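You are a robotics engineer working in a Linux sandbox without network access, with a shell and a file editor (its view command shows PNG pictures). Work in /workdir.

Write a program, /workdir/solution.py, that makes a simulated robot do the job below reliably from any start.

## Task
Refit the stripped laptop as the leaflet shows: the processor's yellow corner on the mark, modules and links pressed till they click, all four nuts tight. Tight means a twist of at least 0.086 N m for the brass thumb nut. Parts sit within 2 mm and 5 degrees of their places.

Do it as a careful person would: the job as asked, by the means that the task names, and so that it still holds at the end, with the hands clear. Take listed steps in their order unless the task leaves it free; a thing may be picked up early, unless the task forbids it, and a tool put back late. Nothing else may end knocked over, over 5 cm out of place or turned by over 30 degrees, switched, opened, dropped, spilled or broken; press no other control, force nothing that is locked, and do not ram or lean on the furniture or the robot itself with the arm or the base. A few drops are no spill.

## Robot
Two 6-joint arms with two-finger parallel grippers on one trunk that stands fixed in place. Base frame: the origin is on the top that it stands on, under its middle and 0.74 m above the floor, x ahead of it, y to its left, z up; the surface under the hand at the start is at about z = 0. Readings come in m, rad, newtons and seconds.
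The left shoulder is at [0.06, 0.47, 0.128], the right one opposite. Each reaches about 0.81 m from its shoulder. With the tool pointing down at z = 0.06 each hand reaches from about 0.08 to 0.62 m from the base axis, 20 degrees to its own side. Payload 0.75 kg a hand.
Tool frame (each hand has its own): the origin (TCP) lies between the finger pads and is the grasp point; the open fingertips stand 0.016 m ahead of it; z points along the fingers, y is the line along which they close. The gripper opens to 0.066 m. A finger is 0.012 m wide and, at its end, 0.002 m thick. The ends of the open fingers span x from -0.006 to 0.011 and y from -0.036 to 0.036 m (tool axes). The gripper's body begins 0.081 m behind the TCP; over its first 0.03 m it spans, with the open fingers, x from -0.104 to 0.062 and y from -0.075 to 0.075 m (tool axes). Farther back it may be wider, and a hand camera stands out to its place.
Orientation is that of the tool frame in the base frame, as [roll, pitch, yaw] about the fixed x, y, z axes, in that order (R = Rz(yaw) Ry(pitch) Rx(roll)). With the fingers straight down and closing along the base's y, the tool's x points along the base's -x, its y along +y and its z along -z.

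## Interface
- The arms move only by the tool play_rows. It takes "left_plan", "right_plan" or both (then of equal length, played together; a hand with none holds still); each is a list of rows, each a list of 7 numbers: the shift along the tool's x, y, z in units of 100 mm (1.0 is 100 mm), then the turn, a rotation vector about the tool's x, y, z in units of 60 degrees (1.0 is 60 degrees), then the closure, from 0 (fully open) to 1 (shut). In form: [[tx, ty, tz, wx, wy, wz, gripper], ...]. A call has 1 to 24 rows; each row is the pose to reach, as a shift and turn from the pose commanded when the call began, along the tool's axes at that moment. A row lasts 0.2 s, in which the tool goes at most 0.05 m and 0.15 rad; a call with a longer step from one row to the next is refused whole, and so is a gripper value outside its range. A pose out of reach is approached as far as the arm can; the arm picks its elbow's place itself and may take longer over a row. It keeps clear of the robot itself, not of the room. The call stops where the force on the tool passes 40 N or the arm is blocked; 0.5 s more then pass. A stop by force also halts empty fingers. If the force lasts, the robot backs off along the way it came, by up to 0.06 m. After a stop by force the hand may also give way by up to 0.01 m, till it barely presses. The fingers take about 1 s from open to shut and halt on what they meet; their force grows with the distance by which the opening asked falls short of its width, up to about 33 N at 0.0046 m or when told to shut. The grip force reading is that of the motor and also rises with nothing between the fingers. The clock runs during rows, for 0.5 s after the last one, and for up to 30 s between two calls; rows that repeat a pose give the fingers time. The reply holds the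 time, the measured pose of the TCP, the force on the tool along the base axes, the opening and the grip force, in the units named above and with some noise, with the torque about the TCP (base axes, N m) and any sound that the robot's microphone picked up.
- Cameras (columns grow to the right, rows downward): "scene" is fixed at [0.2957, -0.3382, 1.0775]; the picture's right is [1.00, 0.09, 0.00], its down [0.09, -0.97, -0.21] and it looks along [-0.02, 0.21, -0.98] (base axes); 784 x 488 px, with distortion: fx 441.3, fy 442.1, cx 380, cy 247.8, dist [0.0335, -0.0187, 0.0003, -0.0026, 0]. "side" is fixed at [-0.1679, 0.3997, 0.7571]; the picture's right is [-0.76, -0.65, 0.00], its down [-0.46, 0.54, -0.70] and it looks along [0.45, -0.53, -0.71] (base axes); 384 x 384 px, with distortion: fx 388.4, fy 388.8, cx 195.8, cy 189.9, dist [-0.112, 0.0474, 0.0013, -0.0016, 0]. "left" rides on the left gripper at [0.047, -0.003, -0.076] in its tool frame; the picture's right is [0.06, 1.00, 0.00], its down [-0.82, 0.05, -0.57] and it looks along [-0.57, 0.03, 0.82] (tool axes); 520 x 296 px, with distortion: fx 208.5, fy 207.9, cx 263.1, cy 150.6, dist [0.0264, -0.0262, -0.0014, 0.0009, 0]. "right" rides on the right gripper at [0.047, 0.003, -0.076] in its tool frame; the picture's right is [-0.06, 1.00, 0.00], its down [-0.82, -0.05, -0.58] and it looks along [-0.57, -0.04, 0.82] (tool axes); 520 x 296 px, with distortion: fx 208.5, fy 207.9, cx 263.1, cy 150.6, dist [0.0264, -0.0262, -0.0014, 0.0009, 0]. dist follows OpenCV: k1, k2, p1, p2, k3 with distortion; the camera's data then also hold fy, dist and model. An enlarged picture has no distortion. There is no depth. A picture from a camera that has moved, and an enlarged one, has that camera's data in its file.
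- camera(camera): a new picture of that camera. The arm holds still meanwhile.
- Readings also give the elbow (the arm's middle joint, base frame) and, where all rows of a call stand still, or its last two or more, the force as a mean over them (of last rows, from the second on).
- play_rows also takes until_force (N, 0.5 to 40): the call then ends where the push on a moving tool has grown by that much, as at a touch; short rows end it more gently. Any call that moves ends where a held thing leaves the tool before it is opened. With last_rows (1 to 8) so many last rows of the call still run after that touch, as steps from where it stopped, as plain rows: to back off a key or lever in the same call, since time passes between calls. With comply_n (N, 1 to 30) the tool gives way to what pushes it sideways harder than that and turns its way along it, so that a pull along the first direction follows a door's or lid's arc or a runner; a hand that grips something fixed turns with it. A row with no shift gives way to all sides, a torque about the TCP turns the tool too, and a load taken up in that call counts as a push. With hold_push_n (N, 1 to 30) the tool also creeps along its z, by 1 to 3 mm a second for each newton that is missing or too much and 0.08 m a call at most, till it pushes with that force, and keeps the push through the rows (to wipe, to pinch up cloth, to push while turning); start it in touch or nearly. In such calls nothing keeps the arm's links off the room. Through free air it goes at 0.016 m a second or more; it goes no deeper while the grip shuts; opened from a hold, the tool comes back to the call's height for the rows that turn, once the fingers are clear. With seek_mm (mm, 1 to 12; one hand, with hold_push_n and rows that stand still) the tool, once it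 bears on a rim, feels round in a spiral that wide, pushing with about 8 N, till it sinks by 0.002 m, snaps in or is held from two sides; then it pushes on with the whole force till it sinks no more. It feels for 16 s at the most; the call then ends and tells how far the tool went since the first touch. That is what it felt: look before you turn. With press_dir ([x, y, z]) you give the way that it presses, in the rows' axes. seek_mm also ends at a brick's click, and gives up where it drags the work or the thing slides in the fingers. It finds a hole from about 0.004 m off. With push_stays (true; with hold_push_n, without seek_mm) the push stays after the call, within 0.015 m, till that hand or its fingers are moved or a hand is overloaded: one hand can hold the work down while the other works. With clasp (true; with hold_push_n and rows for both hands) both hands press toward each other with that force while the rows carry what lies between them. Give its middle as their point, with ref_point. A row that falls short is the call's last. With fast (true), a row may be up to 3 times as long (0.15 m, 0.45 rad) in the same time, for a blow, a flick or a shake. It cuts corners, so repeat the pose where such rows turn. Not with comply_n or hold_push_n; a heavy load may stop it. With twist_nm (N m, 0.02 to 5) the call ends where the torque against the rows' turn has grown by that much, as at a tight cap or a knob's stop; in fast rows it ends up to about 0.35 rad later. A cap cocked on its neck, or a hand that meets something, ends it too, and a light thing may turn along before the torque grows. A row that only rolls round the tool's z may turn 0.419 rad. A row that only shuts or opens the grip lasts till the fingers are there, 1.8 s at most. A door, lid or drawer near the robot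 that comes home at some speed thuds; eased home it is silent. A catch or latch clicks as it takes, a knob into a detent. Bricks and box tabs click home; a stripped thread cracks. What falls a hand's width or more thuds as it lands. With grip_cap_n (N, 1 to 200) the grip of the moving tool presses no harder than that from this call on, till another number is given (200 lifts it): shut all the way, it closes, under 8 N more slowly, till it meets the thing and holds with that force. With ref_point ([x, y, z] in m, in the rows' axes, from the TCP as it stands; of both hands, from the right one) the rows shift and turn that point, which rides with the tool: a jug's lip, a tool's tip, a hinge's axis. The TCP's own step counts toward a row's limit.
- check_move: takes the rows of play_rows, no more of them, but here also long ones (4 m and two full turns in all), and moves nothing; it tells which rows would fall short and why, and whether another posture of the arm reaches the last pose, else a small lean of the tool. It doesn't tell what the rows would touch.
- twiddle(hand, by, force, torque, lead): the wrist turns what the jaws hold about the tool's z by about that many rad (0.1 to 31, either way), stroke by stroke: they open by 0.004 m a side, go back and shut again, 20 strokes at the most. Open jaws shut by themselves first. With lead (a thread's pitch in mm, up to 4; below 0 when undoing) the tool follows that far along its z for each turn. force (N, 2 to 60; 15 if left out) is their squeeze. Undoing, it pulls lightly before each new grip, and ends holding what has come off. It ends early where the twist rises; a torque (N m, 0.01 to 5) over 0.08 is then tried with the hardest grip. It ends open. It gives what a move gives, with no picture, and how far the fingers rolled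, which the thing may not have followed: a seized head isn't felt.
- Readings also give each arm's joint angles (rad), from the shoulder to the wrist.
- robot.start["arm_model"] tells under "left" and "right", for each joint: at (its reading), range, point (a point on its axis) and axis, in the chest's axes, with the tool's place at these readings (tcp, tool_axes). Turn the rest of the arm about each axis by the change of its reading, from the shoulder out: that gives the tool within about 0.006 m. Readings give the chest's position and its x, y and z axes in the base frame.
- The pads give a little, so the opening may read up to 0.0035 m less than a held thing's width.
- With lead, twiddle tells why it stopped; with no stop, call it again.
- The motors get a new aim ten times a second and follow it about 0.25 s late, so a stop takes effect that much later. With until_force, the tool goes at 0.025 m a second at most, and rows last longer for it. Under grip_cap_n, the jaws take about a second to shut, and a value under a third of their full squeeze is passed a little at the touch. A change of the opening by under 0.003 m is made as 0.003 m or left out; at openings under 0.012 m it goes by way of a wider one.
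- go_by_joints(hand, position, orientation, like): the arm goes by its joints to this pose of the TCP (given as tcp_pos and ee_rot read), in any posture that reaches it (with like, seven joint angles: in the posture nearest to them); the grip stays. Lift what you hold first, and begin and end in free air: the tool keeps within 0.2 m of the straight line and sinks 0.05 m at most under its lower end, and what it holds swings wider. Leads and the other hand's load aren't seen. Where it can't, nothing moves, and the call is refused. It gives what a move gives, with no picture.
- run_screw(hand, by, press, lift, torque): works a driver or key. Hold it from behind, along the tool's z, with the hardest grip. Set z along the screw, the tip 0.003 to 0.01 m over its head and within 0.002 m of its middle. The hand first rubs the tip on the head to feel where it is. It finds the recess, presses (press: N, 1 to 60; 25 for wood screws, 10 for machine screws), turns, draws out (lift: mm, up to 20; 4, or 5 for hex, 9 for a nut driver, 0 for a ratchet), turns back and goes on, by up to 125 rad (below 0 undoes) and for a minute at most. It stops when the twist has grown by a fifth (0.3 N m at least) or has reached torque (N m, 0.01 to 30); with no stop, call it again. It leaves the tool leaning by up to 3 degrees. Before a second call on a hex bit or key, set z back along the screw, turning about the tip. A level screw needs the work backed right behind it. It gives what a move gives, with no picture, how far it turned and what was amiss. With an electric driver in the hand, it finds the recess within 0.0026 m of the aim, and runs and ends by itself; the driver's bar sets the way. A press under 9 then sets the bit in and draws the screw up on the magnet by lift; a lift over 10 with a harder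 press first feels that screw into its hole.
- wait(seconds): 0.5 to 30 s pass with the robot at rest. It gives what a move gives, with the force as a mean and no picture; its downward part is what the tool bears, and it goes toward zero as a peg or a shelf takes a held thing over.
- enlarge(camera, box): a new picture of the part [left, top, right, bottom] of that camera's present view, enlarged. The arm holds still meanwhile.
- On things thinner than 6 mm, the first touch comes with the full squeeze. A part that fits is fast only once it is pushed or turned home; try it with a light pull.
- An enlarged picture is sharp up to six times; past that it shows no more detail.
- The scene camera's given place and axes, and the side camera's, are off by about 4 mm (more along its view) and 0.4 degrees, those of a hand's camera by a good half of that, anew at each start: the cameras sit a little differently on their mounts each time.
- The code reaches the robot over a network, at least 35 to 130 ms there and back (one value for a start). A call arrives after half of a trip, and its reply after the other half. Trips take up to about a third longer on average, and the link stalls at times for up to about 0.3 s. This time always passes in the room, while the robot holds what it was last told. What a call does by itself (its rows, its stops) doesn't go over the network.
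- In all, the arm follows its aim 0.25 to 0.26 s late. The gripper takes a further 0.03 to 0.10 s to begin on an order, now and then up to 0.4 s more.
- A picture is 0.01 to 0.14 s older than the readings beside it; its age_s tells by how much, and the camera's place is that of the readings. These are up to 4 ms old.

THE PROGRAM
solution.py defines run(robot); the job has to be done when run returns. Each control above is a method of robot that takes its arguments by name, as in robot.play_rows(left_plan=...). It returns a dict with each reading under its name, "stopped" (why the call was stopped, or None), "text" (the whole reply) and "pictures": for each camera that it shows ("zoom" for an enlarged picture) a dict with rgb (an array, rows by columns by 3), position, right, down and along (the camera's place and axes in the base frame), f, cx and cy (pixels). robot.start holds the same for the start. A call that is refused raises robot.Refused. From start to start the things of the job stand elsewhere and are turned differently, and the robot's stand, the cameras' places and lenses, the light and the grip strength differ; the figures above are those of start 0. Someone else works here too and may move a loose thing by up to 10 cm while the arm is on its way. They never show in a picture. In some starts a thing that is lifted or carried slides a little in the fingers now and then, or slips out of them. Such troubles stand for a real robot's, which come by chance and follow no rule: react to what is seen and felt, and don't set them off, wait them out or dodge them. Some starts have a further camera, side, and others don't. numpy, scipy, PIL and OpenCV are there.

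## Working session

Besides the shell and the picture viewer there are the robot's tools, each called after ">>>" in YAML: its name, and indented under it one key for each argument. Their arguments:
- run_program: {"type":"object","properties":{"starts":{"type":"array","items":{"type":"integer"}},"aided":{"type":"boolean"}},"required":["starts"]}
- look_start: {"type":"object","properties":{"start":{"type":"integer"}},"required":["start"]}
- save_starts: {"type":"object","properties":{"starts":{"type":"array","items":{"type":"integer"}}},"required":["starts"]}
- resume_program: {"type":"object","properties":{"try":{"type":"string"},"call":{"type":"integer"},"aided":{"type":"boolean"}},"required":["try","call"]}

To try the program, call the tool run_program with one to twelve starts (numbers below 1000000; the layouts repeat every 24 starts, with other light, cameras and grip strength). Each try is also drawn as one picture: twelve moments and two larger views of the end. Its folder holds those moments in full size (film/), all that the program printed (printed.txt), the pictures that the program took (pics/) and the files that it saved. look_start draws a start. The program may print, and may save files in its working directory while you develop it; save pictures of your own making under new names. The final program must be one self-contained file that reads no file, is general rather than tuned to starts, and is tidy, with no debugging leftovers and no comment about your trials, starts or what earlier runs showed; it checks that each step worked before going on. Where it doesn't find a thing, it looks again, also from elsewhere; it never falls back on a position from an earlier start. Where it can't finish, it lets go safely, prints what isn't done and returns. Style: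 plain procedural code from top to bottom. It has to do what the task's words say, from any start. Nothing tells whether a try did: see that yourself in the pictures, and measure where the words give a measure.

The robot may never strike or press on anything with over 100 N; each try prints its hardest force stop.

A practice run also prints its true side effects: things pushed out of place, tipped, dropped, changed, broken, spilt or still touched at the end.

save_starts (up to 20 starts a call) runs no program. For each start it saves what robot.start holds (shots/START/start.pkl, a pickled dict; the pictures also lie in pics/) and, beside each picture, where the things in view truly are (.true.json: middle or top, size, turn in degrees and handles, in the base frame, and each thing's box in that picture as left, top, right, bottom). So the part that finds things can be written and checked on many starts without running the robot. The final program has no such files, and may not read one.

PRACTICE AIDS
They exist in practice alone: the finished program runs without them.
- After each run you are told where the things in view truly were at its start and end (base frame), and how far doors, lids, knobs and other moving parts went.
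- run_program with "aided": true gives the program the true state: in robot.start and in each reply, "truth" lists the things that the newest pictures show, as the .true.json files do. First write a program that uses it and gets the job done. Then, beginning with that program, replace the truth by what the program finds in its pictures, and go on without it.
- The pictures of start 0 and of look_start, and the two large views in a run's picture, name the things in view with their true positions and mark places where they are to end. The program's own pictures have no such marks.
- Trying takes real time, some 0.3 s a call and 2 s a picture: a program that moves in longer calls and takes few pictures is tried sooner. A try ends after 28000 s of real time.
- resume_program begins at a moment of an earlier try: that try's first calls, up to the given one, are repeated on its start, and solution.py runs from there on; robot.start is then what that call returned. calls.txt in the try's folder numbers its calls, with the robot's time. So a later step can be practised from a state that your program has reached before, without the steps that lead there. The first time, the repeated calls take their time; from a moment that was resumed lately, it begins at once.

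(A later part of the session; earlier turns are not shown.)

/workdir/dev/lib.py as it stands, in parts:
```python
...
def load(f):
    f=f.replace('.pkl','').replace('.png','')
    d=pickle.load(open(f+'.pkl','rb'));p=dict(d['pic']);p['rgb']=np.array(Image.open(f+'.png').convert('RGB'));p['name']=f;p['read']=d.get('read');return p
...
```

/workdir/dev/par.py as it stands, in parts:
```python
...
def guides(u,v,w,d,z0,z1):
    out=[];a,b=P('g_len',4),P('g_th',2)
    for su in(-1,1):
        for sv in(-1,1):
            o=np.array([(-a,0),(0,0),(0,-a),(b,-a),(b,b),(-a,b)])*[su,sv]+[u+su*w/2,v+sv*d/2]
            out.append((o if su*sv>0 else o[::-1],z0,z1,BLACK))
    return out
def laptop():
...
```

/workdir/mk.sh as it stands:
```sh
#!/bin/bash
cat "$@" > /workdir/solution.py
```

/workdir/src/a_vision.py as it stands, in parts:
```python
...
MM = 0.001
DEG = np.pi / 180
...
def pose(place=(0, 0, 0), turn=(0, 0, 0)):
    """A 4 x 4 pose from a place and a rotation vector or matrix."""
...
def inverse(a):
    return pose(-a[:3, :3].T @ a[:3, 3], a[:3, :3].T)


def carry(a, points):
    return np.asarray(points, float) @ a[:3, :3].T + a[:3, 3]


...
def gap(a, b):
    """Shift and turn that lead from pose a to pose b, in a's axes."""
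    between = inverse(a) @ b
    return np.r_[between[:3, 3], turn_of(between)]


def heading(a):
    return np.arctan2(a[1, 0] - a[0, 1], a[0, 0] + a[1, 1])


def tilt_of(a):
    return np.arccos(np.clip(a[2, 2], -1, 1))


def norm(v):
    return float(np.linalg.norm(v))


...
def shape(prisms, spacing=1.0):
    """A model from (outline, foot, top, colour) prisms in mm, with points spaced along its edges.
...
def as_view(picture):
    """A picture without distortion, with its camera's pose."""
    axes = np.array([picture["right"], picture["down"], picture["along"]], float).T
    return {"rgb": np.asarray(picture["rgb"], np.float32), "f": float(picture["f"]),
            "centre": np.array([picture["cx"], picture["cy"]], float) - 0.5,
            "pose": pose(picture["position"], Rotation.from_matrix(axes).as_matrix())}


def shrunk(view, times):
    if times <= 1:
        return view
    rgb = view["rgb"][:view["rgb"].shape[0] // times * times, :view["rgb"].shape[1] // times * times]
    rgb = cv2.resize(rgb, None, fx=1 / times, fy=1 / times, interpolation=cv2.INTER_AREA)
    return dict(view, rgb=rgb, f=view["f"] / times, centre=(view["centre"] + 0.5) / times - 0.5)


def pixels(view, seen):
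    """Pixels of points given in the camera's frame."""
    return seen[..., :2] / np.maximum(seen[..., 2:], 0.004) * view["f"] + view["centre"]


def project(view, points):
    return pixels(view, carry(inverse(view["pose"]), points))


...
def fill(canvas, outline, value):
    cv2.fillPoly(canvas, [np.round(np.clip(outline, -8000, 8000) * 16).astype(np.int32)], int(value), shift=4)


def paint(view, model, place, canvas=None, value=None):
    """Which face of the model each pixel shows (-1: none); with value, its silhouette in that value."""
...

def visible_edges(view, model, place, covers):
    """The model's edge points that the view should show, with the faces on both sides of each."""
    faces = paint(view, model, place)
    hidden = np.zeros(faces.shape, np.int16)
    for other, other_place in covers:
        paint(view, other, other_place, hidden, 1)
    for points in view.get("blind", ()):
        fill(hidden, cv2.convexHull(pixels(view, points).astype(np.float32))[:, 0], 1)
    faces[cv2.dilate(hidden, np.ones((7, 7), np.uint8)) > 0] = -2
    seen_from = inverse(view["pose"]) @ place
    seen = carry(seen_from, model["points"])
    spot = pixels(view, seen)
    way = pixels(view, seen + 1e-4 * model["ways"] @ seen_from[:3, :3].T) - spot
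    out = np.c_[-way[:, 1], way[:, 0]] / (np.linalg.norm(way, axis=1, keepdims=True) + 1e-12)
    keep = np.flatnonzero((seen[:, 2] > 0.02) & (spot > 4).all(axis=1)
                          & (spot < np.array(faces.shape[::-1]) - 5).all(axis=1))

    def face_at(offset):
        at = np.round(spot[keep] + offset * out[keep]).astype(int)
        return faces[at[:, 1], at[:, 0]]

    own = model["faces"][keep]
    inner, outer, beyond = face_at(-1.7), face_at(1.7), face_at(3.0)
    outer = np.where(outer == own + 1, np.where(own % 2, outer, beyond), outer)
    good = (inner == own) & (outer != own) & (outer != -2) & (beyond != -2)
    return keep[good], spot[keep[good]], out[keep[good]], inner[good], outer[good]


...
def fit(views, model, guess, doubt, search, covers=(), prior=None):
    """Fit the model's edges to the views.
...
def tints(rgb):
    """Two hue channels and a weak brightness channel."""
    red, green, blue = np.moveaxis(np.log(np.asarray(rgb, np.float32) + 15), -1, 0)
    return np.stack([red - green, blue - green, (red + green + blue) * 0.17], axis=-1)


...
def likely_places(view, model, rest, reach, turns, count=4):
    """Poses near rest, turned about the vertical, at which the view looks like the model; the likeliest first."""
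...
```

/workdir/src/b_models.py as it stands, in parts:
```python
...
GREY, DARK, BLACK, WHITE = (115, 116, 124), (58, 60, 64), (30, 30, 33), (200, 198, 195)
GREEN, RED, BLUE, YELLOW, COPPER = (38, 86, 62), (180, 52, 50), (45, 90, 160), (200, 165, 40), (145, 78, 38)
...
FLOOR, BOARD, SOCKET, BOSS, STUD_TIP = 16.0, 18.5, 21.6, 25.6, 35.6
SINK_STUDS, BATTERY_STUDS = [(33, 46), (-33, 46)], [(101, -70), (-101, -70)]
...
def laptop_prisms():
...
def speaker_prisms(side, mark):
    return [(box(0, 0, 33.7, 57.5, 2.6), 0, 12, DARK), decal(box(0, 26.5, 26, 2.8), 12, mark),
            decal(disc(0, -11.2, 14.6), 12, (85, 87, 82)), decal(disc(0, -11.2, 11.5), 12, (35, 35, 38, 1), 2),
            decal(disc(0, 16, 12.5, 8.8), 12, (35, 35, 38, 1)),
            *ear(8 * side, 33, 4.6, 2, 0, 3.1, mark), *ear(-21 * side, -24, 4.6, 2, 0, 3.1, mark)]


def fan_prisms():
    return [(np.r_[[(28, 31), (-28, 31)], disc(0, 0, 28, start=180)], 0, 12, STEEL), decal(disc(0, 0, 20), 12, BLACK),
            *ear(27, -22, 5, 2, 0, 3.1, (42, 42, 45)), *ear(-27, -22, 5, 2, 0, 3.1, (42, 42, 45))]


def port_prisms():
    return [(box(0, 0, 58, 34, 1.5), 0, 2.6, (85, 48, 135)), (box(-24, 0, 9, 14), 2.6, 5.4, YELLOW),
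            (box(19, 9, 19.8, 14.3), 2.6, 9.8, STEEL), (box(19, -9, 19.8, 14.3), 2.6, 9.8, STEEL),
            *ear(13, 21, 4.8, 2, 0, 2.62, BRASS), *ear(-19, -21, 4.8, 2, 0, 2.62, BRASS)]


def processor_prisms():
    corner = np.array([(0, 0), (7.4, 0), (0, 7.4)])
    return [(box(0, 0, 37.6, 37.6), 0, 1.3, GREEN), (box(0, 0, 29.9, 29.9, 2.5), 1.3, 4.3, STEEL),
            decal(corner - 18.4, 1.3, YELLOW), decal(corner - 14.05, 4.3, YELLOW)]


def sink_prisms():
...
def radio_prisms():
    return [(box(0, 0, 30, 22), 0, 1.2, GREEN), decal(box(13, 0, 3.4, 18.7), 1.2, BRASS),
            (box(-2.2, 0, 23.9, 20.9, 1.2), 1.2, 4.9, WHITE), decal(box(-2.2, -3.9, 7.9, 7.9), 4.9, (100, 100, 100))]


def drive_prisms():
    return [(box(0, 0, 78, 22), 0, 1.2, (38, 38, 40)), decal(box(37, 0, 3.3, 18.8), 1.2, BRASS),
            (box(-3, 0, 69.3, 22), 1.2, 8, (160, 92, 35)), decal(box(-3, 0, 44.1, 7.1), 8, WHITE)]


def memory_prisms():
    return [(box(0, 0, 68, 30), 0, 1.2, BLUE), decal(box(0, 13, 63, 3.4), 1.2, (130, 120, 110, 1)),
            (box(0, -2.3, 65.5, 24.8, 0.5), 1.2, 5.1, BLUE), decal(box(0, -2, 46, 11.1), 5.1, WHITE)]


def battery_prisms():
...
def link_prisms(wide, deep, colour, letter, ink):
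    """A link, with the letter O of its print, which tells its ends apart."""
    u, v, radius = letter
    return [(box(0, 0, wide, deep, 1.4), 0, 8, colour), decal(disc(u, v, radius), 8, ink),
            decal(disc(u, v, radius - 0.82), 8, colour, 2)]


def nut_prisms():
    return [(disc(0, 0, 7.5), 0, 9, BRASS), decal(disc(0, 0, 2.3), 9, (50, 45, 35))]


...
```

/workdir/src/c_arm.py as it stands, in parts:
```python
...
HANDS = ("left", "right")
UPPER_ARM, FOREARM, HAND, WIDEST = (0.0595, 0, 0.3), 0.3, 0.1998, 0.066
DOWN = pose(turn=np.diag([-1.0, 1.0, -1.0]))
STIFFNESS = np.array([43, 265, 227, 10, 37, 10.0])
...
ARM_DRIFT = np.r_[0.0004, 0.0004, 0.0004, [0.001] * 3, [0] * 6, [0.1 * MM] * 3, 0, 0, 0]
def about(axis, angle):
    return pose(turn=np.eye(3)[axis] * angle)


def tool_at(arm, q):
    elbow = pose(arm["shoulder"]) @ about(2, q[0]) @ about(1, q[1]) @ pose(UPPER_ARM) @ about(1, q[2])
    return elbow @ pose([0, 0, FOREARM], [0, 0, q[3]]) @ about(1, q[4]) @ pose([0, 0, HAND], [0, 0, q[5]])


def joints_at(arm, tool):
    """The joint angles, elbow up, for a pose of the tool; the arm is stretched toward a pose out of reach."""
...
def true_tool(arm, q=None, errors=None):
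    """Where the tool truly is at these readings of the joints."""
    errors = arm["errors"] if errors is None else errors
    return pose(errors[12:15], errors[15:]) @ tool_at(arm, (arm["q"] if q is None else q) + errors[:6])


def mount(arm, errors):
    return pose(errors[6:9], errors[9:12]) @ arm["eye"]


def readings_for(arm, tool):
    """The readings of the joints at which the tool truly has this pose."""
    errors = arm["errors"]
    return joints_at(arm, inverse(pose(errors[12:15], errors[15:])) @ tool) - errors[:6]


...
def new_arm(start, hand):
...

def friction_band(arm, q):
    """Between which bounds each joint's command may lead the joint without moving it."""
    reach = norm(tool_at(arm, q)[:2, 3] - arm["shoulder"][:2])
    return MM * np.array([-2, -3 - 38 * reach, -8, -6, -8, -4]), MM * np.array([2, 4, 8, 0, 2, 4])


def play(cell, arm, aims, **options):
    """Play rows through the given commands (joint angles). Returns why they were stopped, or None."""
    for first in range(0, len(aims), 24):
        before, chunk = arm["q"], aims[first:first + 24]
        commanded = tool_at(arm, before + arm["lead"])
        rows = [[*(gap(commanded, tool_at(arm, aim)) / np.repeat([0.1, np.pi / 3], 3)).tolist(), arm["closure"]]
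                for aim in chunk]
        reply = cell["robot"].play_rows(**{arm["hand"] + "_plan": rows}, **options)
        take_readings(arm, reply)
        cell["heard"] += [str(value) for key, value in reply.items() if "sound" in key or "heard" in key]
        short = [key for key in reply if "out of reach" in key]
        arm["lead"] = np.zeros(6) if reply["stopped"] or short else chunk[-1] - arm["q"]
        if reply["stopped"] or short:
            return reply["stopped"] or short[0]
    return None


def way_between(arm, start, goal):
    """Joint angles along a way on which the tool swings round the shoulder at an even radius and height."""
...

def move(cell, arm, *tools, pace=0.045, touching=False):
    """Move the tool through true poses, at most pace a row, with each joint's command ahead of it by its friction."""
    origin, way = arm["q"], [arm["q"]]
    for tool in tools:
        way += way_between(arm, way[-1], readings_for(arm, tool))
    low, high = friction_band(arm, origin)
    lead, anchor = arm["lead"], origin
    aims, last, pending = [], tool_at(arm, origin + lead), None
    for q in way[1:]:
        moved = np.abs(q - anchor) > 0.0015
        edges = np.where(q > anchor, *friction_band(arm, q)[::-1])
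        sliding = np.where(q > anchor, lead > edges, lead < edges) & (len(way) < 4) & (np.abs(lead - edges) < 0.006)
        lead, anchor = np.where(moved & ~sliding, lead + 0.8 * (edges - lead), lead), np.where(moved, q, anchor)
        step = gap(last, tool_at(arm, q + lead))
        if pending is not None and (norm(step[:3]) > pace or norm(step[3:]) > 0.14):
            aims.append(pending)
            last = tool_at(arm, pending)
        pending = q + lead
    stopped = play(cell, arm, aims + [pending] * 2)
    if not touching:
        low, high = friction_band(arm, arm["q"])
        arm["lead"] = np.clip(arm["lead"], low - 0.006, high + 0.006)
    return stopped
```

View /tmp/a.png

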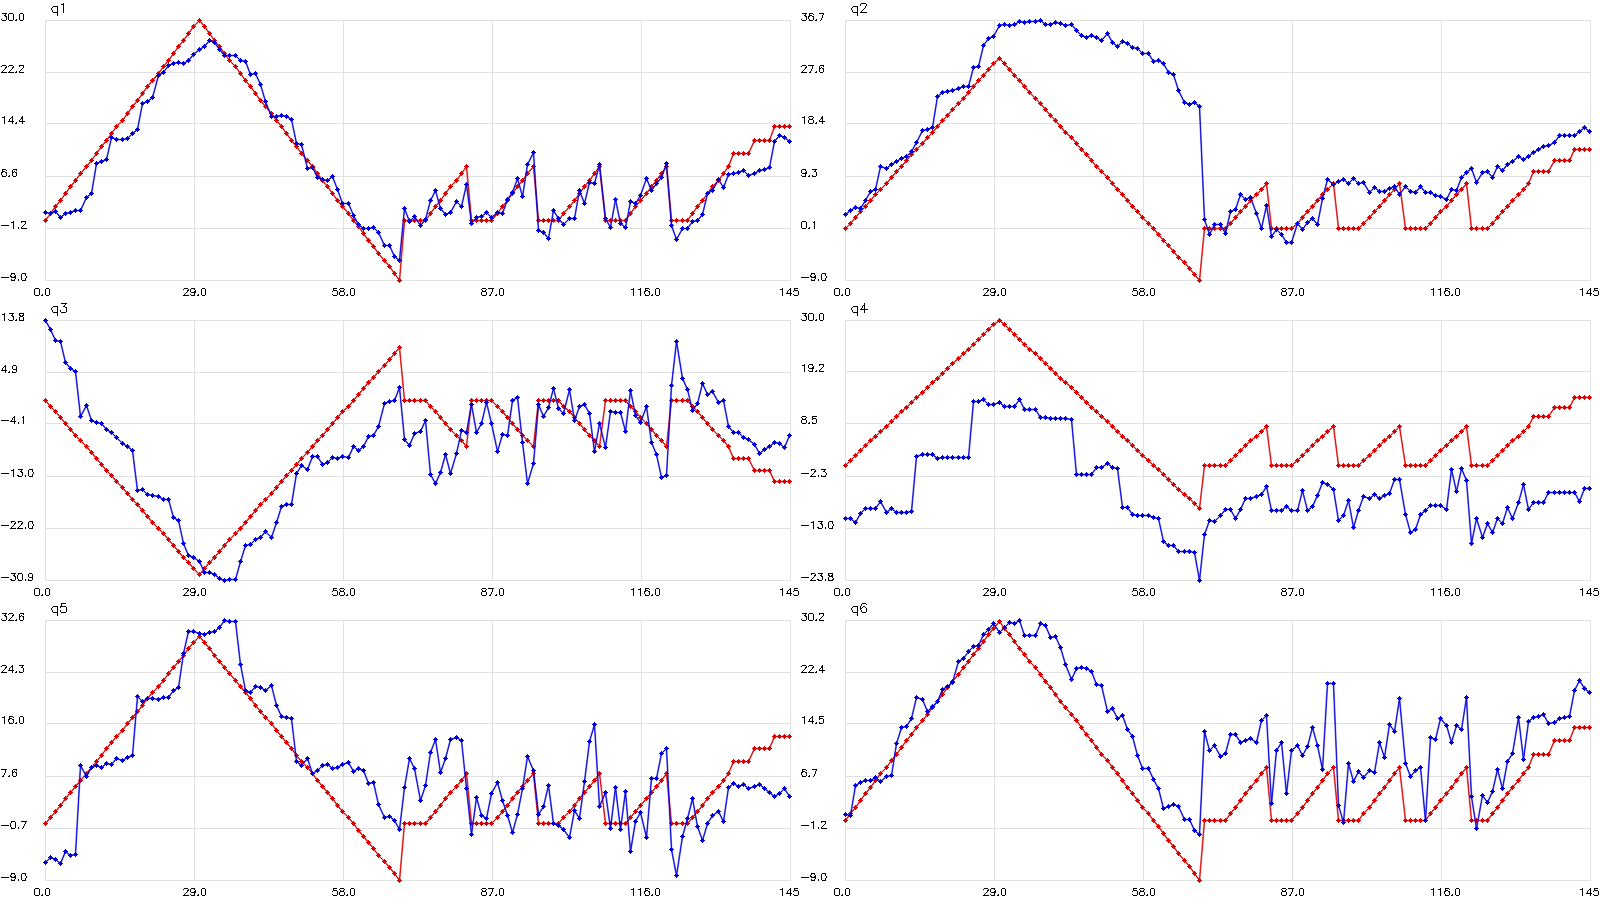

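```bash
cd /workdir
python - <<'EOF'
s=open('src/c_arm.py').read()
i=s.index('def friction_band');j=s.index('def play(')
s=s[:i]+'''def friction_leads(arm, q):
    """By how much each joint's command leads the joint while it turns backward, and forward."""
    reach = norm(tool_at(arm, q)[:2, 3] - arm["shoulder"][:2])
    return 0.001 * np.array([-1, -3 - 38 * reach, -6, -1, -6, -3]), 0.001 * np.array([1, 2, 6, 1, 0, 3])


def levers(arm):
    """How the fingertips shift and turn, in the base's axes, with each joint."""
    tool = true_tool(arm)
    steps = [gap(tool @ TIP, true_tool(arm, arm["q"] + step) @ TIP) for step in 1e-4 * np.eye(6)]
    return np.kron(np.eye(2), tool[:3, :3]) @ np.transpose(steps) / 1e-4


'''+s[j:]
s=s.replace('''DOWN = pose(turn=np.diag([-1.0, 1.0, -1.0]))''','''DOWN, TIP = pose(turn=np.diag([-1.0, 1.0, -1.0])), pose([0, 0, 0.016])''')
i=s.index('def move(')
s=s[:i]+'''def move(cell, arm, *tools, pace=0.045):
    """Move the tool through true poses, at most pace a row, with each joint's command ahead of it by its friction."""
    way = [arm["q"]]
    for tool in tools:
        way += way_between(arm, way[-1], readings_for(arm, tool))
    lead, anchor, aims, pending = arm["lead"], arm["q"], [], None
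    last = tool_at(arm, anchor + lead)
    for q in way[1:]:
        backward, forward = friction_leads(arm, q)
        moved = np.abs(q - anchor) > 0.004
        lead, anchor = np.where(moved, np.where(q > anchor, forward, backward), lead), np.where(moved, q, anchor)
        step = gap(last, tool_at(arm, q + lead))
        if pending is not None and (norm(step[:3]) > pace or norm(step[3:]) > 0.14):
            aims.append(pending)
            last = tool_at(arm, pending)
        pending = q + lead
    return play(cell, arm, aims + [pending])


def steer(cell, arm, target, aside, upright, twist=0.012):
    """Bring the fingertips within aside and upright of where target has them. Returns whether that worked.

    A joint sticks till it is pulled well away, so each joint that is off backs away and comes anew, while the rest hold."""
    used, back = [0, 1, 4, 5], np.array([0.009, -0.012, 0.02, 0.02])
    landing = arm["lead"][used]
    for _ in range(14):
        tool, slopes = true_tool(arm), levers(arm)
        off = np.r_[(target @ TIP - tool @ TIP)[:3, 3], (tool[:3, :3] @ gap(tool, target)[3:])[2]]
        need = np.linalg.solve(slopes[np.ix_([0, 1, 2, 5], used)], off)
        allowed = np.r_[np.array([aside, upright, aside]) / np.linalg.norm(slopes[:3, used[:3]], axis=0), twist]
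        chosen = np.abs(need) > allowed
        if not chosen.any():
            return True
        aim = arm["q"] + arm["lead"]
        aim[used] = np.where(chosen, arm["q"][used] + need + landing, aim[used])
        away = aim.copy()
        away[used] += chosen * back
        if chosen[1]:
            away[1] = aim[1] if need[1] > 0 else away[1] + friction_leads(arm, arm["q"])[0][1]
        if play(cell, arm, [away, away, (away + aim) / 2, aim]):
            return False
        landing = np.where(chosen, 0.4 * landing + 0.6 * arm["lead"][used], landing)
    return False
'''
open('src/c_arm.py','w').write(s)
EOF
cat > dev/e7.py <<'EOF'
import pickle
def run(robot):
    cell={"robot":robot,"heard":[]};rng=np.random.default_rng(2);out=[]
    arms={h:new_arm(robot.start,h) for h in HANDS}
    for a in arms.values(): move(cell,a,pose([.25,.5*a['side'],.25])@DOWN)
    global play
    p0=play;E=[];st={}
    def rec(a):
        G=st['G'];E.append(np.r_[about(2,-st['az'])[:3,:3]@((true_tool(a)@TIP-G@TIP)[:3,3]),gap(G,true_tool(a))[3:],a['lead']]*1e3)
    def play(cell,a,aims,**k):
        r=p0(cell,a,aims,**k)
        if st: rec(a)
        return r
    for a in arms.values():
        for n in range(9):
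            r=rng.uniform(.25,.55);az=-a['side']*rng.uniform(45,68)*DEG
            T=pose(a['shoulder']*[1,1,0]+[r*np.cos(az),r*np.sin(az),.07],[0,0,az+rng.uniform(-1.7,1.7)])@DOWN@about(1,rng.uniform(-.2,.2)*(n%2))
            move(cell,a,pose([0,0,.03])@T);E.clear();st.update(G=T,az=az)
            move(cell,a,T,pace=.01);ok=steer(cell,a,T,.35*MM,.7*MM if n%3==0 else 1.5*MM)
            for k in range(2): play(cell,a,[a['q']+a['lead']+[0,.003/r,0,0,0,0]])
            out.append((a['hand'],r,np.array(E),ok));st.clear();move(cell,a,pose([0,0,.03])@T)
        move(cell,a,pose([.25,.5*a['side'],.25])@DOWN)
    pickle.dump(out,open('out.pkl','wb'))
EOF
./mk.sh src/a_vision.py src/b_models.py src/c_arm.py dev/e7.py
cat > dev/t18.py <<'EOF'
import pickle,sys,numpy as np
np.set_printoptions(precision=1,suppress=True,linewidth=200)
for f in sys.argv[1:]:
    o=pickle.load(open(f'/workdir/runs/{f}/out.pkl','rb'))
    print(f,[(len(x[2])-3,int(x[3])) for x in o])
    for nm,E in(('first',[x[2][0] for x in o]),('end',[x[2][-3] for x in o]),('d1',[x[2][-2]-x[2][-3] for x in o]),('d2',[x[2][-1]-x[2][-3] for x in o])):
        E=np.array(E);print(nm,E.mean(0)[:6],E.std(0)[:6],abs(E).max(0)[:6])
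k=np.argsort([-len(x[2]) for x in o]);print(o[k[0]][1]);print(o[k[0]][2]);print(o[k[4]][1]);print(o[k[4]][2])
EOF
```

```text
(no output)
```

>>> run_program:
  starts: [14,1]
  aided: true

```text
start 14: the program ran to its end; ended at 349 s after 244 calls; force stops 0; side effects: none; picture: runs/018_start14/film.png
truly, at the start (base frame, m): blower fan middle [0.352, 0.205, 0.014], turned -77.0 degrees; blue marked speaker middle [0.22, 0.239, 0.014], turned -63.0 degrees; blower fan middle [0.398, -0.259, 0.014], turned 100.0 degrees; red marked speaker middle [0.236, -0.256, 0.014], turned 9.0 degrees; processor middle [0.381, -0.356, 0.017], turned -90.0 degrees; copper heat sink middle [0.464, -0.041, 0.017], turned -90.0 degrees; purple port board middle [0.306, -0.355, 0.02], turned -90.0 degrees; flat battery middle [0.474, 0.259, 0.015], turned -90.0 degrees; memory module middle [0.393, 0.289, 0.018], turned -90.0 degrees; solid state drive middle [0.473, -0.281, 0.019], turned -90.0 degrees; memory module middle [0.331, 0.289, 0.018], turned -90.0 degrees; solid state drive middle [0.473, -0.396, 0.019], turned -90.0 degrees; radio card middle [0.269, 0.289, 0.018], turned -90.0 degrees; yellow link middle [0.54, -0.415, 0.004], turned 18.0 degrees; red link middle [0.239, -0.453, 0.012], turned -34.0 degrees; brass thumb nut middle [0.159, 0.063, 0.005], turned -5.0 degrees
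truly, at the end (base frame, m): blower fan middle [0.352, 0.205, 0.014], turned -77.0 degrees; blue marked speaker middle [0.22, 0.239, 0.014], turned -63.0 degrees; blower fan middle [0.398, -0.259, 0.014], turned 100.0 degrees; red marked speaker middle [0.236, -0.256, 0.014], turned 9.0 degrees; processor middle [0.381, -0.356, 0.017], turned -90.0 degrees; copper heat sink middle [0.464, -0.041, 0.017], turned -90.0 degrees; purple port board middle [0.306, -0.355, 0.02], turned -90.0 degrees; flat battery middle [0.474, 0.259, 0.015], turned -90.0 degrees; memory module middle [0.393, 0.289, 0.018], turned -90.0 degrees; solid state drive middle [0.473, -0.281, 0.019], turned -90.0 degrees; memory module middle [0.331, 0.289, 0.018], turned -90.0 degrees; solid state drive middle [0.473, -0.396, 0.019], turned -90.0 degrees; radio card middle [0.269, 0.289, 0.018], turned -90.0 degrees; yellow link middle [0.54, -0.415, 0.004], turned 18.0 degrees; red link middle [0.239, -0.453, 0.012], turned -34.0 degrees; brass thumb nut middle [0.159, 0.063, 0.005], turned -5.0 degrees

start 1: the program ran to its end; ended at 391 s after 280 calls; force stops 0; side effects: none; picture: runs/018_start1/film.png
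truly, at the start (base frame, m): blower fan middle [0.394, 0.191, 0.014], turned -90.0 degrees; blue marked speaker middle [0.191, 0.225, 0.014], turned -165.0 degrees; blower fan middle [0.396, -0.469, 0.014], turned -78.0 degrees; red marked speaker middle [0.228, -0.259, 0.014], turned 44.0 degrees; processor middle [0.381, -0.356, 0.017], turned -90.0 degrees; copper heat sink middle [0.464, -0.041, 0.017], turned -90.0 degrees; purple port board middle [0.306, -0.355, 0.02], turned -90.0 degrees; flat battery middle [0.474, 0.259, 0.015], turned -90.0 degrees; memory module middle [0.393, 0.289, 0.018], turned -90.0 degrees; solid state drive middle [0.473, -0.281, 0.019], turned -90.0 degrees; memory module middle [0.331, 0.289, 0.018], turned -90.0 degrees; solid state drive middle [0.473, -0.396, 0.019], turned -90.0 degrees; radio card middle [0.269, 0.289, 0.018], turned -90.0 degrees; yellow link middle [0.227, -0.416, 0.012], turned 119.0 degrees; red link middle [0.331, -0.448, 0.012], turned -146.0 degrees; brass thumb nut middle [0.082, 0.247, 0.005], turned -156.0 degrees
truly, at the end (base frame, m): blower fan middle [0.394, 0.191, 0.014], turned -90.0 degrees; blue marked speaker middle [0.191, 0.225, 0.014], turned -165.0 degrees; blower fan middle [0.396, -0.469, 0.014], turned -78.0 degrees; red marked speaker middle [0.228, -0.259, 0.014], turned 44.0 degrees; processor middle [0.381, -0.356, 0.017], turned -90.0 degrees; copper heat sink middle [0.464, -0.041, 0.017], turned -90.0 degrees; purple port board middle [0.306, -0.355, 0.02], turned -90.0 degrees; flat battery middle [0.474, 0.259, 0.015], turned -90.0 degrees; memory module middle [0.393, 0.289, 0.018], turned -90.0 degrees; solid state drive middle [0.473, -0.281, 0.019], turned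 -90.0 degrees; memory module middle [0.331, 0.289, 0.018], turned -90.0 degrees; solid state drive middle [0.473, -0.396, 0.019], turned -90.0 degrees; radio card middle [0.269, 0.289, 0.018], turned -90.0 degrees; yellow link middle [0.227, -0.416, 0.012], turned 119.0 degrees; red link middle [0.331, -0.448, 0.012], turned -146.0 degrees; brass thumb nut middle [0.082, 0.247, 0.005], turned -156.0 degrees
```

```bash
cd /workdir/dev && python t18.py 018_start14 018_start1
```

```text
018_start14 [(14, 0), (8, 1), (3, 1), (11, 1), (14, 0), (14, 0), (11, 1), (6, 1), (1, 1), (14, 0), (14, 0), (2, 1), (2, 1), (14, 0), (14, 0), (2, 1), (2, 1), (4, 1)]
first [ 0.2 -0.9  0.1  2.7  1.2  0.6] [0.6 2.4 1.4 8.4 8.  4.1] [ 1.1  4.   3.4 18.6 18.2  9.2]
end [-0.2  0.  -0.4  0.9 -0.9  0.4] [0.7 0.3 0.7 8.  8.  5.1] [ 1.8  0.8  1.5 13.6 19.2 11. ]
d1 [ 0.4 -0.2 -2.3 -0.2  1.3  0. ] [1.  0.3 1.2 4.5 5.1 1.2] [ 2.3  1.3  4.5 12.2 11.   3.1]
d2 [-0.1 -0.4 -5.2 -0.9  6.   0.5] [1.  0.6 1.1 8.  5.8 1.8] [ 1.9  2.5  7.6 24.2 17.   4.9]
018_start1 [(7, 1), (1, 1), (14, 0), (5, 1), (14, 0), (2, 1), (14, 0), (14, 0), (14, 0), (14, 0), (14, 0), (14, 0), (9, 1), (14, 0), (14, 0), (14, 0), (4, 1), (4, 1)]
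first [ 0.6  0.7  2.5 -1.9 -7.3 -1. ] [0.9 0.9 1.2 8.2 6.1 4.6] [ 2.9  2.5  4.5 19.5 16.  10.2]
end [ 0.1  0.2 -0.4 -1.1 -4.7  2.6] [0.6 0.7 1.1 6.5 5.4 5.8] [ 1.4  1.6  2.2 13.5 16.  11. ]
d1 [ 0.2 -0.5 -2.4 -0.5  1.5  0.7] [0.9 0.5 1.2 4.9 4.6 2.8] [ 1.8  2.3  5.1 10.   9.   9. ]
d2 [-0.2 -0.7 -5.1 -1.3  5.8  1.1] [1.  0.7 1.3 8.6 5.6 2.9] [ 1.9  2.6  7.2 19.2 16.   9. ]
0.33249081037181144
[[ -0.1   1.1   2.8  -4.6  -9.    1.    0.7  12.1   3.8  -8.4  -6.1   6.6]
 [ -1.7   1.4  -0.9  -6.6   5.    2.   -4.3  10.    3.1  -7.3 -12.1   3.4]
 [ -1.3  -0.3  -1.3  -7.6   2.    9.   -0.5   9.7   1.9  -9.2 -12.6   3.6]
 [ -0.8  -0.4  -2.7  -6.6   2.    7.   -0.6   5.9   1.3  -8.1 -11.5   4.9]
 [  1.    0.6  -1.   -5.6 -11.    5.   -2.    8.5   0.4 -10.1  -3.5   6. ]
 [  0.6  -0.4  -2.2  -6.6  -6.    6.   -0.4   4.5   0.9 -10.1  -7.3   8.1]
 [  1.3   0.2   0.1  -5.6 -14.    2.9  -1.    9.9   0.7 -10.9  -2.9  10.2]
 [ -1.1   0.2  -1.6  -7.6  -3.    9.   -1.5   6.7  -1.7 -10.4  -5.    3.4]
 [ -0.7   0.2  -0.1  -6.6  -9.    6.   -1.1  10.2  -2.7 -10.8  -6.6   7. ]
 [ -1.2   0.3  -0.9  -6.6  -2.    7.   -2.5   6.2  -0.7  -9.  -13.8   3.7]
 [ -0.8   0.3  -1.   -6.6  -3.    7.   -2.3   5.3   0.1  -9.3 -14.4   4. ]
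 [  0.    0.2  -2.2  -6.6  -2.    5.   -2.    0.1   2.2  -9.1 -13.4   6.2]
 [  1.3   0.1  -1.2  -4.6 -12.    5.   -1.7   7.8   0.2  -9.3  -3.    6.6]
 [ -0.5   0.1  -2.3  -6.6  -2.   11.   -1.8   4.7   0.1  -9.1  -6.5   0.4]
 [  0.6  -0.5  -1.9  -1.6  -7.   11.   -2.5   3.1  -0.1  -4.5  -1.7  -2.7]
 [  0.7  -0.7  -3.5  -3.6  -4.   11.   -1.1   7.    0.3  -6.1  -0.4  -0.5]
 [ -0.1  -0.4  -6.7  -5.6   5.   11.   -1.8   6.8  -0.2  -6.3   0.1  -1.1]]
0.45775543954899206
[[  1.1  -0.2   3.9  -1.6 -12.    2.5  -0.7  11.2   4.8  -2.7  -2.2   4.5]
 [ -1.6  -0.5  -1.9  -3.6   4.    4.5   0.3  10.2  -0.3  -3.6  -1.3   3.9]
 [  0.5  -0.5   1.3  -0.4 -12.    4.5  -0.5  14.9  -2.7  -1.5   2.7   2.3]
 [  0.2   1.5  -0.4   1.6 -10.    0.5  -4.9  12.3  -4.6   0.9   5.4  -0.1]
 [  0.   -1.3  -0.7  -1.5  -9.    9.5   1.2  11.8  -4.7  -2.5   4.8  -0.1]
 [ -0.6   1.5  -1.   -1.6  -7.    2.5  -3.8  12.1  -6.3  -2.3   4.1   0.6]
 [ -1.7  -0.4  -1.7  -1.6  -0.    6.5  -1.9   9.9  -5.2  -1.8  -6.9   0.3]
 [ -0.3  -0.1   1.9  -2.6 -12.    2.5  -1.   17.6  -5.6  -3.8  -6.1   5.3]
 [  0.1  -0.5  -0.6  -1.6  -8.    2.5  -0.7  13.1  -3.4  -2.4  -7.4   5.1]
 [  0.4  -0.3  -0.7  -1.6 -10.    6.5  -0.7  13.2  -3.9  -2.6  -4.9   0.7]
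 [  0.1  -0.5  -0.8  -2.6  -8.    4.5   0.2  12.8  -3.6  -3.5  -6.    3.9]
 [  0.7   0.4  -1.4  -1.6 -12.    5.5  -2.2  12.9  -5.9  -2.7   0.3   0.3]
 [  0.5  -0.5  -1.6  -0.6 -10.    2.5  -1.2  11.8  -4.8  -1.5  -3.9   4.2]
 [ -0.6   1.6  -1.   -0.4  -7.    4.5  -5.1  12.9  -6.3  -1.   -4.8  -2.7]
 [ -0.5   0.8  -2.2   0.4  -4.    6.5  -5.8   9.3  -4.6   0.1  -7.7  -3.8]
 [  1.2   0.4  -3.9   0.6  -9.    6.5  -4.9  11.6  -3.9  -0.1   0.7  -2.8]
 [  1.4  -0.7  -6.4  -3.6  -5.    5.5  -0.6  11.5  -1.9  -4.3   1.1   4. ]]
```

```bash
cd /workdir
python - <<'EOF'
s=open('src/c_arm.py').read()
i=s.index('def steer(')
s=s[:i]+'''def steer(cell, arm, target, aside, upright, tries=10):
    """Bring the fingertips within aside and upright of where target has them, by the arm's readings."""
    used = [0, 1, 4, 5]
    for _ in range(tries):
        tool = true_tool(arm)
        off = np.r_[(target @ TIP - tool @ TIP)[:3, 3], (tool[:3, :3] @ gap(tool, target)[3:])[2]]
        if norm(off[:2]) < aside and abs(off[2]) < upright and abs(off[3]) < 12 * aside:
            return True
        aim = arm["q"] + arm["lead"]
        aim[used] += 0.65 * np.linalg.solve(levers(arm)[np.ix_([0, 1, 2, 5], used)], off)
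        hop = aim + np.eye(6)[1] * (friction_leads(arm, aim)[0][1] - 0.018)
        if play(cell, arm, [hop, hop, aim] if off[2] > upright else [aim]):
            break
    return False


def push(cell, arm, force, start=0.0):
    """Raise the push straight down from start to force newtons, on something that the hand already touches."""
    yielding = -levers(arm)[2] / STIFFNESS
    steps = np.linspace(0, force - start, int(abs(force - start) / 4) + 2)[1:]
    return play(cell, arm, [arm["q"] + arm["lead"] + step * yielding for step in steps])


def set_opening(cell, arm, opening):
    arm["closure"] = float(np.clip((WIDEST - opening) / WIDEST, 0, 1))
    return play(cell, arm, [arm["q"] + arm["lead"]] * 3)
'''
open('src/c_arm.py','w').write(s)
EOF
cat > src/d_seeing.py <<'EOF'


# ------------------------------------------------------------------ looking

def enlarged(cell, camera, lens, points=None):
    """A new picture without distortion: the camera's whole view, or the part of it that holds these points."""
    size = np.array(lens["rgb"].shape[1::-1])
    spots = np.array([[0, 0], size]) if points is None else np.clip(project(lens, points), 0, size)
    half = size / 2 * np.clip((np.ptp(spots, axis=0) / size).max(), 1 / 6, 1)
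    middle = np.clip((spots.min(axis=0) + spots.max(axis=0)) / 2, half, size - half)
    frame = np.r_[middle - half, middle + half].round().astype(int).tolist()
    return as_view(cell["robot"].enlarge(camera=camera, box=frame)["pictures"]["zoom"])


def camera_at(arm, q, errors):
    return true_tool(arm, q, errors) @ mount(arm, errors)


def look(cell, arm, points=None):
    """A picture of the hand's camera, with its true pose and with what the fingers hide."""
    view = enlarged(cell, arm["hand"], dict(arm["lens"], pose=camera_at(arm, arm["q"], arm["errors"])), points)
    view["q"] = joints_at(arm, view["pose"] @ inverse(arm["eye"]))
    view["pose"] = camera_at(arm, view["q"], arm["errors"])
    view["blind"] = [carry(inverse(mount(arm, arm["errors"])), (bulk + [0, arm["opening"] / 2, 0]) * [1, side, 1])
                     for bulk in FINGER_BULK for side in (-1, 1)]
    return view


def corners(model, place, margin=0.0):
    low, high = model["low"] - margin, model["high"] + margin
    return carry(place, [(x, y, z) for x in (low[0], high[0]) for y in (low[1], high[1]) for z in (low[2], high[2])])


def cropped(view, points):
    size = np.array(view["rgb"].shape[1::-1])
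    spots = project(view, points)
    first = np.clip(spots.min(axis=0), 0, size - 24).astype(int)
    last = np.clip(spots.max(axis=0), first + 24, size).astype(int)
    return dict(view, rgb=view["rgb"][first[1]:last[1], first[0]:last[0]], centre=view["centre"] - first)


def learn(arm, view, model, place=None, covers=()):
    """Fit a model whose place is known (the tool's, if none is given), and lay what differs to the arm's errors."""
    def seen(errors):
        return inverse(camera_at(arm, view["q"], errors)) @ (true_tool(arm, view["q"], errors) if place is None else place)

    arm["doubt"] = arm["doubt"] + np.diag(ARM_DRIFT ** 2)
    expected = seen(arm["errors"])
    slope = np.transpose([gap(expected, seen(arm["errors"] + step)) for step in 1e-5 * np.eye(18)]) / 1e-5
    doubt = slope @ arm["doubt"] @ slope.T + np.diag([0.1 * MM] * 3 + [0.0005] * 3) ** 2
    spread = np.sqrt(doubt[0, 0] + doubt[1, 1])
    view["pose"] = camera_at(arm, view["q"], arm["errors"])
    prior, best = view["pose"] @ expected, (None, 0.0, None)
    shifts = sorted(((u, v, 0) for u in range(-2, 3) for v in range(-2, 3)), key=norm)
    for shift in 0.014 * np.array(shifts[:21 if spread > 0.006 else 1]):
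        found = fit([view], model, prior @ pose(shift), doubt, np.clip(4 * spread, 0.002, 0.016), covers, prior)
        best = max(best, found, key=lambda result: result[1])
        if best[1] > 0.6:
            break
    if best[1] < 0.35:
        return False
    gain, knowledge = arm["doubt"] @ slope.T, 0.2 * best[2]
    arm["errors"] = arm["errors"] + gain @ np.linalg.solve(doubt, gap(prior, best[0]))
    arm["doubt"] = arm["doubt"] - gain @ knowledge @ np.linalg.solve(np.eye(6) + doubt @ knowledge, gain.T)
    view["pose"] = camera_at(arm, view["q"], arm["errors"])
    return True


def discord(view, model, place, covers):
    """How unlike the model's colours are those that the view shows on its upper faces."""
    faces = paint(view, model, place)
    faces[hidden_pixels(view, covers)] = -1
    kernel = np.ones((3, 3), np.uint8)
    faces[cv2.erode(faces, kernel) != cv2.dilate(faces, kernel)] = -1
    offs, weights = [], []
    for face, area in zip(*np.unique(faces[(faces >= 0) & (faces % 2 == 0)], return_counts=True)):
        off = tints(np.median(view["rgb"][faces == face], axis=0)) - tints(model["colours"][face])
        offs.append(off * [0.6, 0.6, 0.2] if model["shiny"][face] else off)
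        weights.append(area ** 0.25)
    if not offs:
        return 1.0
    offs = np.array(offs)
    offs[:, 2] -= np.clip(np.average(offs[:, 2], weights=weights), -0.2, 0.2)
    return float(np.average(np.minimum(np.linalg.norm(offs, axis=1), 1), weights=weights))


def match(views, model, guess, doubt, search, covers=(), prior=None):
    """The fitted pose, and a score that is near 1 where edges and colours suit."""
    views = [cropped(view, corners(model, guess, 1.5 * search + 5 * MM)) for view in views]
    place, share, _ = fit(views, model, guess, doubt, search, covers, prior)
    return place, share - 0.7 * discord(views[-1], model, place, covers)


def by_score(found):
    return found[1]


def recognise(views, kind, guess, search, covers=()):
    """The likeliest pose near guess of a thing that may lie aslant, or turned so that it looks much the same."""
    model, doubt = kind["model"], [search, search, 0.006, 0.15, 0.15, 0.15]
    middle = (model["low"] + model["high"]) / 2
    best = match(views, model, guess, doubt, search, covers)
    if best[1] < SURE:
        tilted = [guess @ pose(middle, [a, b, 0]) @ pose(-middle) for a, b in [(0.22, 0), (-0.22, 0), (0, 0.22), (0, -0.22)]]
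        best = max([best] + [match(views, model, each, doubt, search, covers) for each in tilted], key=by_score)
    turned = [best[0] @ pose(kind["pivot"], [0, 0, turn]) @ pose(-kind["pivot"]) for turn in kind["alike"]]
    return max([best] + [match(views, model, each, doubt, 0.003, covers) for each in turned], key=by_score)


def sightings(view, kind, around, reach, count):
    """Where within reach of a point the view seems to show things of this kind, with a score for each."""
    turns = [0.0] if kind["round"] else np.arange(0, 2 * np.pi, 10 * DEG)
    places = likely_places(view, kind["model"], pose(around), reach, turns, count)
    return [recognise([view], kind, place, 0.005) for place, _ in places]


def overview(cell):
    """The scene camera's picture of the work place, put together from enlarged pieces."""
    lens, times = cell["scene"], 3
    size = np.array(lens["rgb"].shape[1::-1])
    whole = dict(lens, f=lens["f"] * times, centre=(lens["centre"] + 0.5) * times - 0.5,
                 rgb=np.zeros((*size[::-1] * times, 3), np.float32))
    area = np.stack(np.meshgrid(np.linspace(-0.53, 0.53, 40), np.linspace(-0.3, 0.33, 30), [0.0]), axis=-1)
    spots = np.clip(project(lens, carry(cell["laptop"], area.reshape(-1, 3))), 0, size - 1)
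    step = size / times - 12
    first = spots.min(axis=0)
    for piece in np.unique((spots - first) // step, axis=0):
        corner = np.clip(first + piece * step - 6, 0, size - size / times)
        frame = np.r_[corner, corner + size / times].astype(int).tolist()
        view = as_view(cell["robot"].enlarge(camera="scene", box=frame)["pictures"]["zoom"])
        scale = whole["f"] / view["f"]
        cv2.warpAffine(view["rgb"], np.c_[scale * np.eye(2), whole["centre"] - scale * view["centre"]],
                       tuple(size * times), whole["rgb"], cv2.INTER_LINEAR, cv2.BORDER_TRANSPARENT)
    return whole
EOF
python - <<'EOF'
s=open('/workdir/src/a_vision.py').read()
a='''def visible_edges(view, model, place, covers):
    """The model's edge points that the view should show, with the faces on both sides of each."""
    faces = paint(view, model, place)
    hidden = np.zeros(faces.shape, np.int16)
    for other, other_place in covers:
        paint(view, other, other_place, hidden, 1)
    for points in view.get("blind", ()):
        fill(hidden, cv2.convexHull(pixels(view, points).astype(np.float32))[:, 0], 1)
    faces[cv2.dilate(hidden, np.ones((7, 7), np.uint8)) > 0] = -2
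'''
b='''def hidden_pixels(view, covers):
    """Where the fingers, or the given (model, pose) pairs, are in the way."""
    hidden = np.zeros(view["rgb"].shape[:2], np.int16)
    for other, other_place in covers:
        paint(view, other, other_place, hidden, 1)
    for points in view.get("blind", ()):
        fill(hidden, cv2.convexHull(pixels(view, points).astype(np.float32))[:, 0], 1)
    return cv2.dilate(hidden, np.ones((7, 7), np.uint8)) > 0


def visible_edges(view, model, place, covers):
    """The model's edge points that the view should show, with the faces on both sides of each."""
    faces = paint(view, model, place)
    faces[hidden_pixels(view, covers)] = -2
'''
assert a in s
open('/workdir/src/a_vision.py','w').write(s.replace(a,b))
s=open('/workdir/src/b_models.py').read()
s+='''

def kind_of(prisms, seats, grips, entry, alike=(180,), pivot=(0, 0, 0), clicks=False):
    """seats: (u, v, height) in the laptop. entry: how far above its seat the part meets its pins or guides.
    grips: (u, v, lowest and highest height of the fingertips, whether they close along u, width).
    alike: the turns about pivot after which it looks much the same."""
    return {"prisms": prisms, "model": shape(prisms, 0.6), "seats": seats, "grips": grips, "entry": entry * MM,
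            "alike": np.radians(alike), "pivot": np.multiply(pivot, MM), "clicks": clicks, "round": False}


def all_kinds():
    speaker_grips = [(0, v, 4, 8, True, 33.7) for v in (0, -8, 10)]
    kinds = {
        "blue speaker": kind_of(speaker_prisms(-1, BLUE), [(-138, -76, FLOOR)], speaker_grips + [(4, 0, 6, 8, False, 57.5)], 8.3),
        "red speaker": kind_of(speaker_prisms(1, RED), [(138, -76, FLOOR)], speaker_grips + [(-4, 0, 6, 8, False, 57.5)], 8.3),
        "fan": kind_of(fan_prisms(), [(-120, 66, FLOOR), (120, 66, FLOOR)],
                       [(0, 6, 4, 8, True, 56), (0, 1.5, 6, 8, False, 59)], 8.3, (90, 180, 270)),
        "port board": kind_of(port_prisms(), [(129, 11, FLOOR)], [(24, 0, 3.8, 6, False, 32.3)], 8.3),
        "processor": kind_of(processor_prisms(), [(0, 62, SOCKET)],
                             [(0, 0, -0.2, 0, along_u, 37.6) for along_u in (True, False)], 3, (90, 180, 270)),
        "heat sink": kind_of(sink_prisms(), [(0, 62, FLOOR)], [(0, 4, 13.8, 15, False, 19.5)], 10, ()),
        "radio card": kind_of(radio_prisms(), [(120, -31, SOCKET)], [(-4, 0, 0.8, 2, False, 22)], 3, clicks=True),
        "drive": kind_of(drive_prisms(), [(-119, 15, SOCKET), (-119, -23, SOCKET)],
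                         [(u, 0, 2.5, 4.5, False, 22) for u in (-2, -15, 12)], 3, clicks=True),
        "memory module": kind_of(memory_prisms(), [(-40, 11, SOCKET), (40, 11, SOCKET)],
                                 [(u, 0, -0.2, 0, False, 30) for u in (0, -14, 14)], 3, clicks=True),
        "battery": kind_of(battery_prisms(), [(0, -70, FLOOR)], [(0, 0, 7, 9, False, 51.4)], 10),
        "red link": kind_of(link_prisms(22, 25, RED, (0, -4.2, 1.8), WHITE), [(0, -30, SOCKET)],
                            [(0, 0, 2.5, 4.5, True, 22), (0, 0, 2.5, 4.5, False, 25)], 3, (90, 180, 270), clicks=True),
        "yellow link": kind_of(link_prisms(28, 14, YELLOW, (-4.2, 0, 2.2), BLACK), [(96.5, 11, SOCKET)],
                               [(0, 0, 2.5, 4.5, False, 14), (0, 0, 2.5, 4.5, True, 28)], 3, clicks=True),
        "nut": kind_of(nut_prisms(), [(u, v, STUD_TIP) for u, v in SINK_STUDS + BATTERY_STUDS],
                       [(0, 0, 3, 5.5, False, 15)], 0, ())}
    kinds["nut"]["round"] = True
    return kinds
'''
open('/workdir/src/b_models.py','w').write(s)
EOF
sed -i 's/^# -* looking$/&\n\nSURE, LIKELY = 0.6, 0.35\n/' src/d_seeing.py
cat > dev/t20.py <<'EOF'
from lib import *
import time
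K=all_kinds();m=shape(laptop_prisms(),2.0)
for st,sh in((0,-.1),(2,0),(8,-.05)):
    V=[as_view(load(f)) for f in sorted(glob.glob(f'/workdir/runs/008_start{st}/sc*.pkl'))]
    L=pose([.305,-.041+sh,0],[0,0,-np.pi/2]);F,s,_=fit(V,m,L,[.01,.01,.005,.01,.01,.01],.012)
    lens=as_view(pickle.load(open(f'/workdir/shots/{st}/start.pkl','rb'))['pictures']['scene']);size=np.array([784,488]);times=3
    whole=dict(lens,f=lens['f']*3,centre=(lens['centre']+.5)*3-.5,rgb=np.zeros((488*3,784*3,3),'f4'),pose=L@inverse(F)@lens['pose'])
    for v in V:
        v=shrunk(v,2);sc=whole['f']/v['f'];cv2.warpAffine(v['rgb'],np.c_[sc*np.eye(2),whole['centre']-sc*v['centre']],tuple(size*3),whole['rgb'],cv2.INTER_LINEAR,cv2.BORDER_TRANSPARENT)
    truth={}
    for f in glob.glob(f'/workdir/shots/{st}/pics/*.true.json'):
        for t in json.load(open(f))['things']: truth[tuple(t['centre'])]=t
    for name,k in K.items():
        t=time.time();S=sightings(whole,k,[.32,-.041+sh,.008],(.32,.53),len(k['seats'])+2);out=[]
        for T,sc in sorted(S,key=lambda x:-x[1]):
            c=carry(T,(k['model']['low']+k['model']['high'])/2);tr=min(truth.values(),key=lambda t:norm(c-t['centre']));d=norm(c-tr['centre'])
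            out.append(f"{sc:.2f}"+(f"[{tr['name'][-7:]} {d*1e3:.0f}mm y{(np.degrees(heading(T))-tr['yaw']+180)%360-180:.0f} t{np.degrees(tilt_of(T)):.0f}/{tr['tilt']}]" if d<.02 else f"({c[0]:.2f},{c[1]:.2f})"))
        print(st,name,f'{time.time()-t:.1f}s',*out)
EOF
cd dev; python t20.py
```

```text
Still running in the background as job /tmp/bash_jobs.1000/e1e2c71aa4fd (pid 3091).
```

```bash
cat /tmp/bash_jobs.1000/e1e2c71aa4fd/stdout /tmp/bash_jobs.1000/e1e2c71aa4fd/stderr; top -bn1 | head -12; free -m
```

```text
top - 22:04:57 up  1:44,  0 users,  load average: 1.02, 0.91, 0.53
Tasks: 83 total, 2 running, 81 sleep, 0 d-sleep, 0 stopped, 0 zombie
%Cpu(s): 50.0 us,  2.4 sy,  0.0 ni, 47.6 id,  0.0 wa,  0.0 hi,  0.0 si,  0.0 st 
MiB Mem :   3984.7 total,   3279.9 free,    637.1 used,    287.3 buff/cache     
MiB Swap:      0.0 total,      0.0 free,      0.0 used.   3347.6 avail Mem 

  PID USER      PR  NI    VIRT    RES    SHR S  %CPU  %MEM     TIME+ COMMAND
 3099 agent     20   0  843940 371168  53080 R 103.0   9.1   9:52.10 python3.13
    1 root      10 -10   62528  11612   9120 S   0.0   0.3   0:18.58 process_a+
    2 root      20   0       0      0      0 S   0.0   0.0   0:00.01 kthreadd
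    3 root      20   0       0      0      0 S   0.0   0.0   0:00.00 pool_work+
    4 root       0 -20       0      0      0 I   0.0   0.0   0:00.00 kworker/R+
               total        used        free      shared  buff/cache   available
Mem:            3984         637        3279          13         287        3347
Swap:              0           0           0
```

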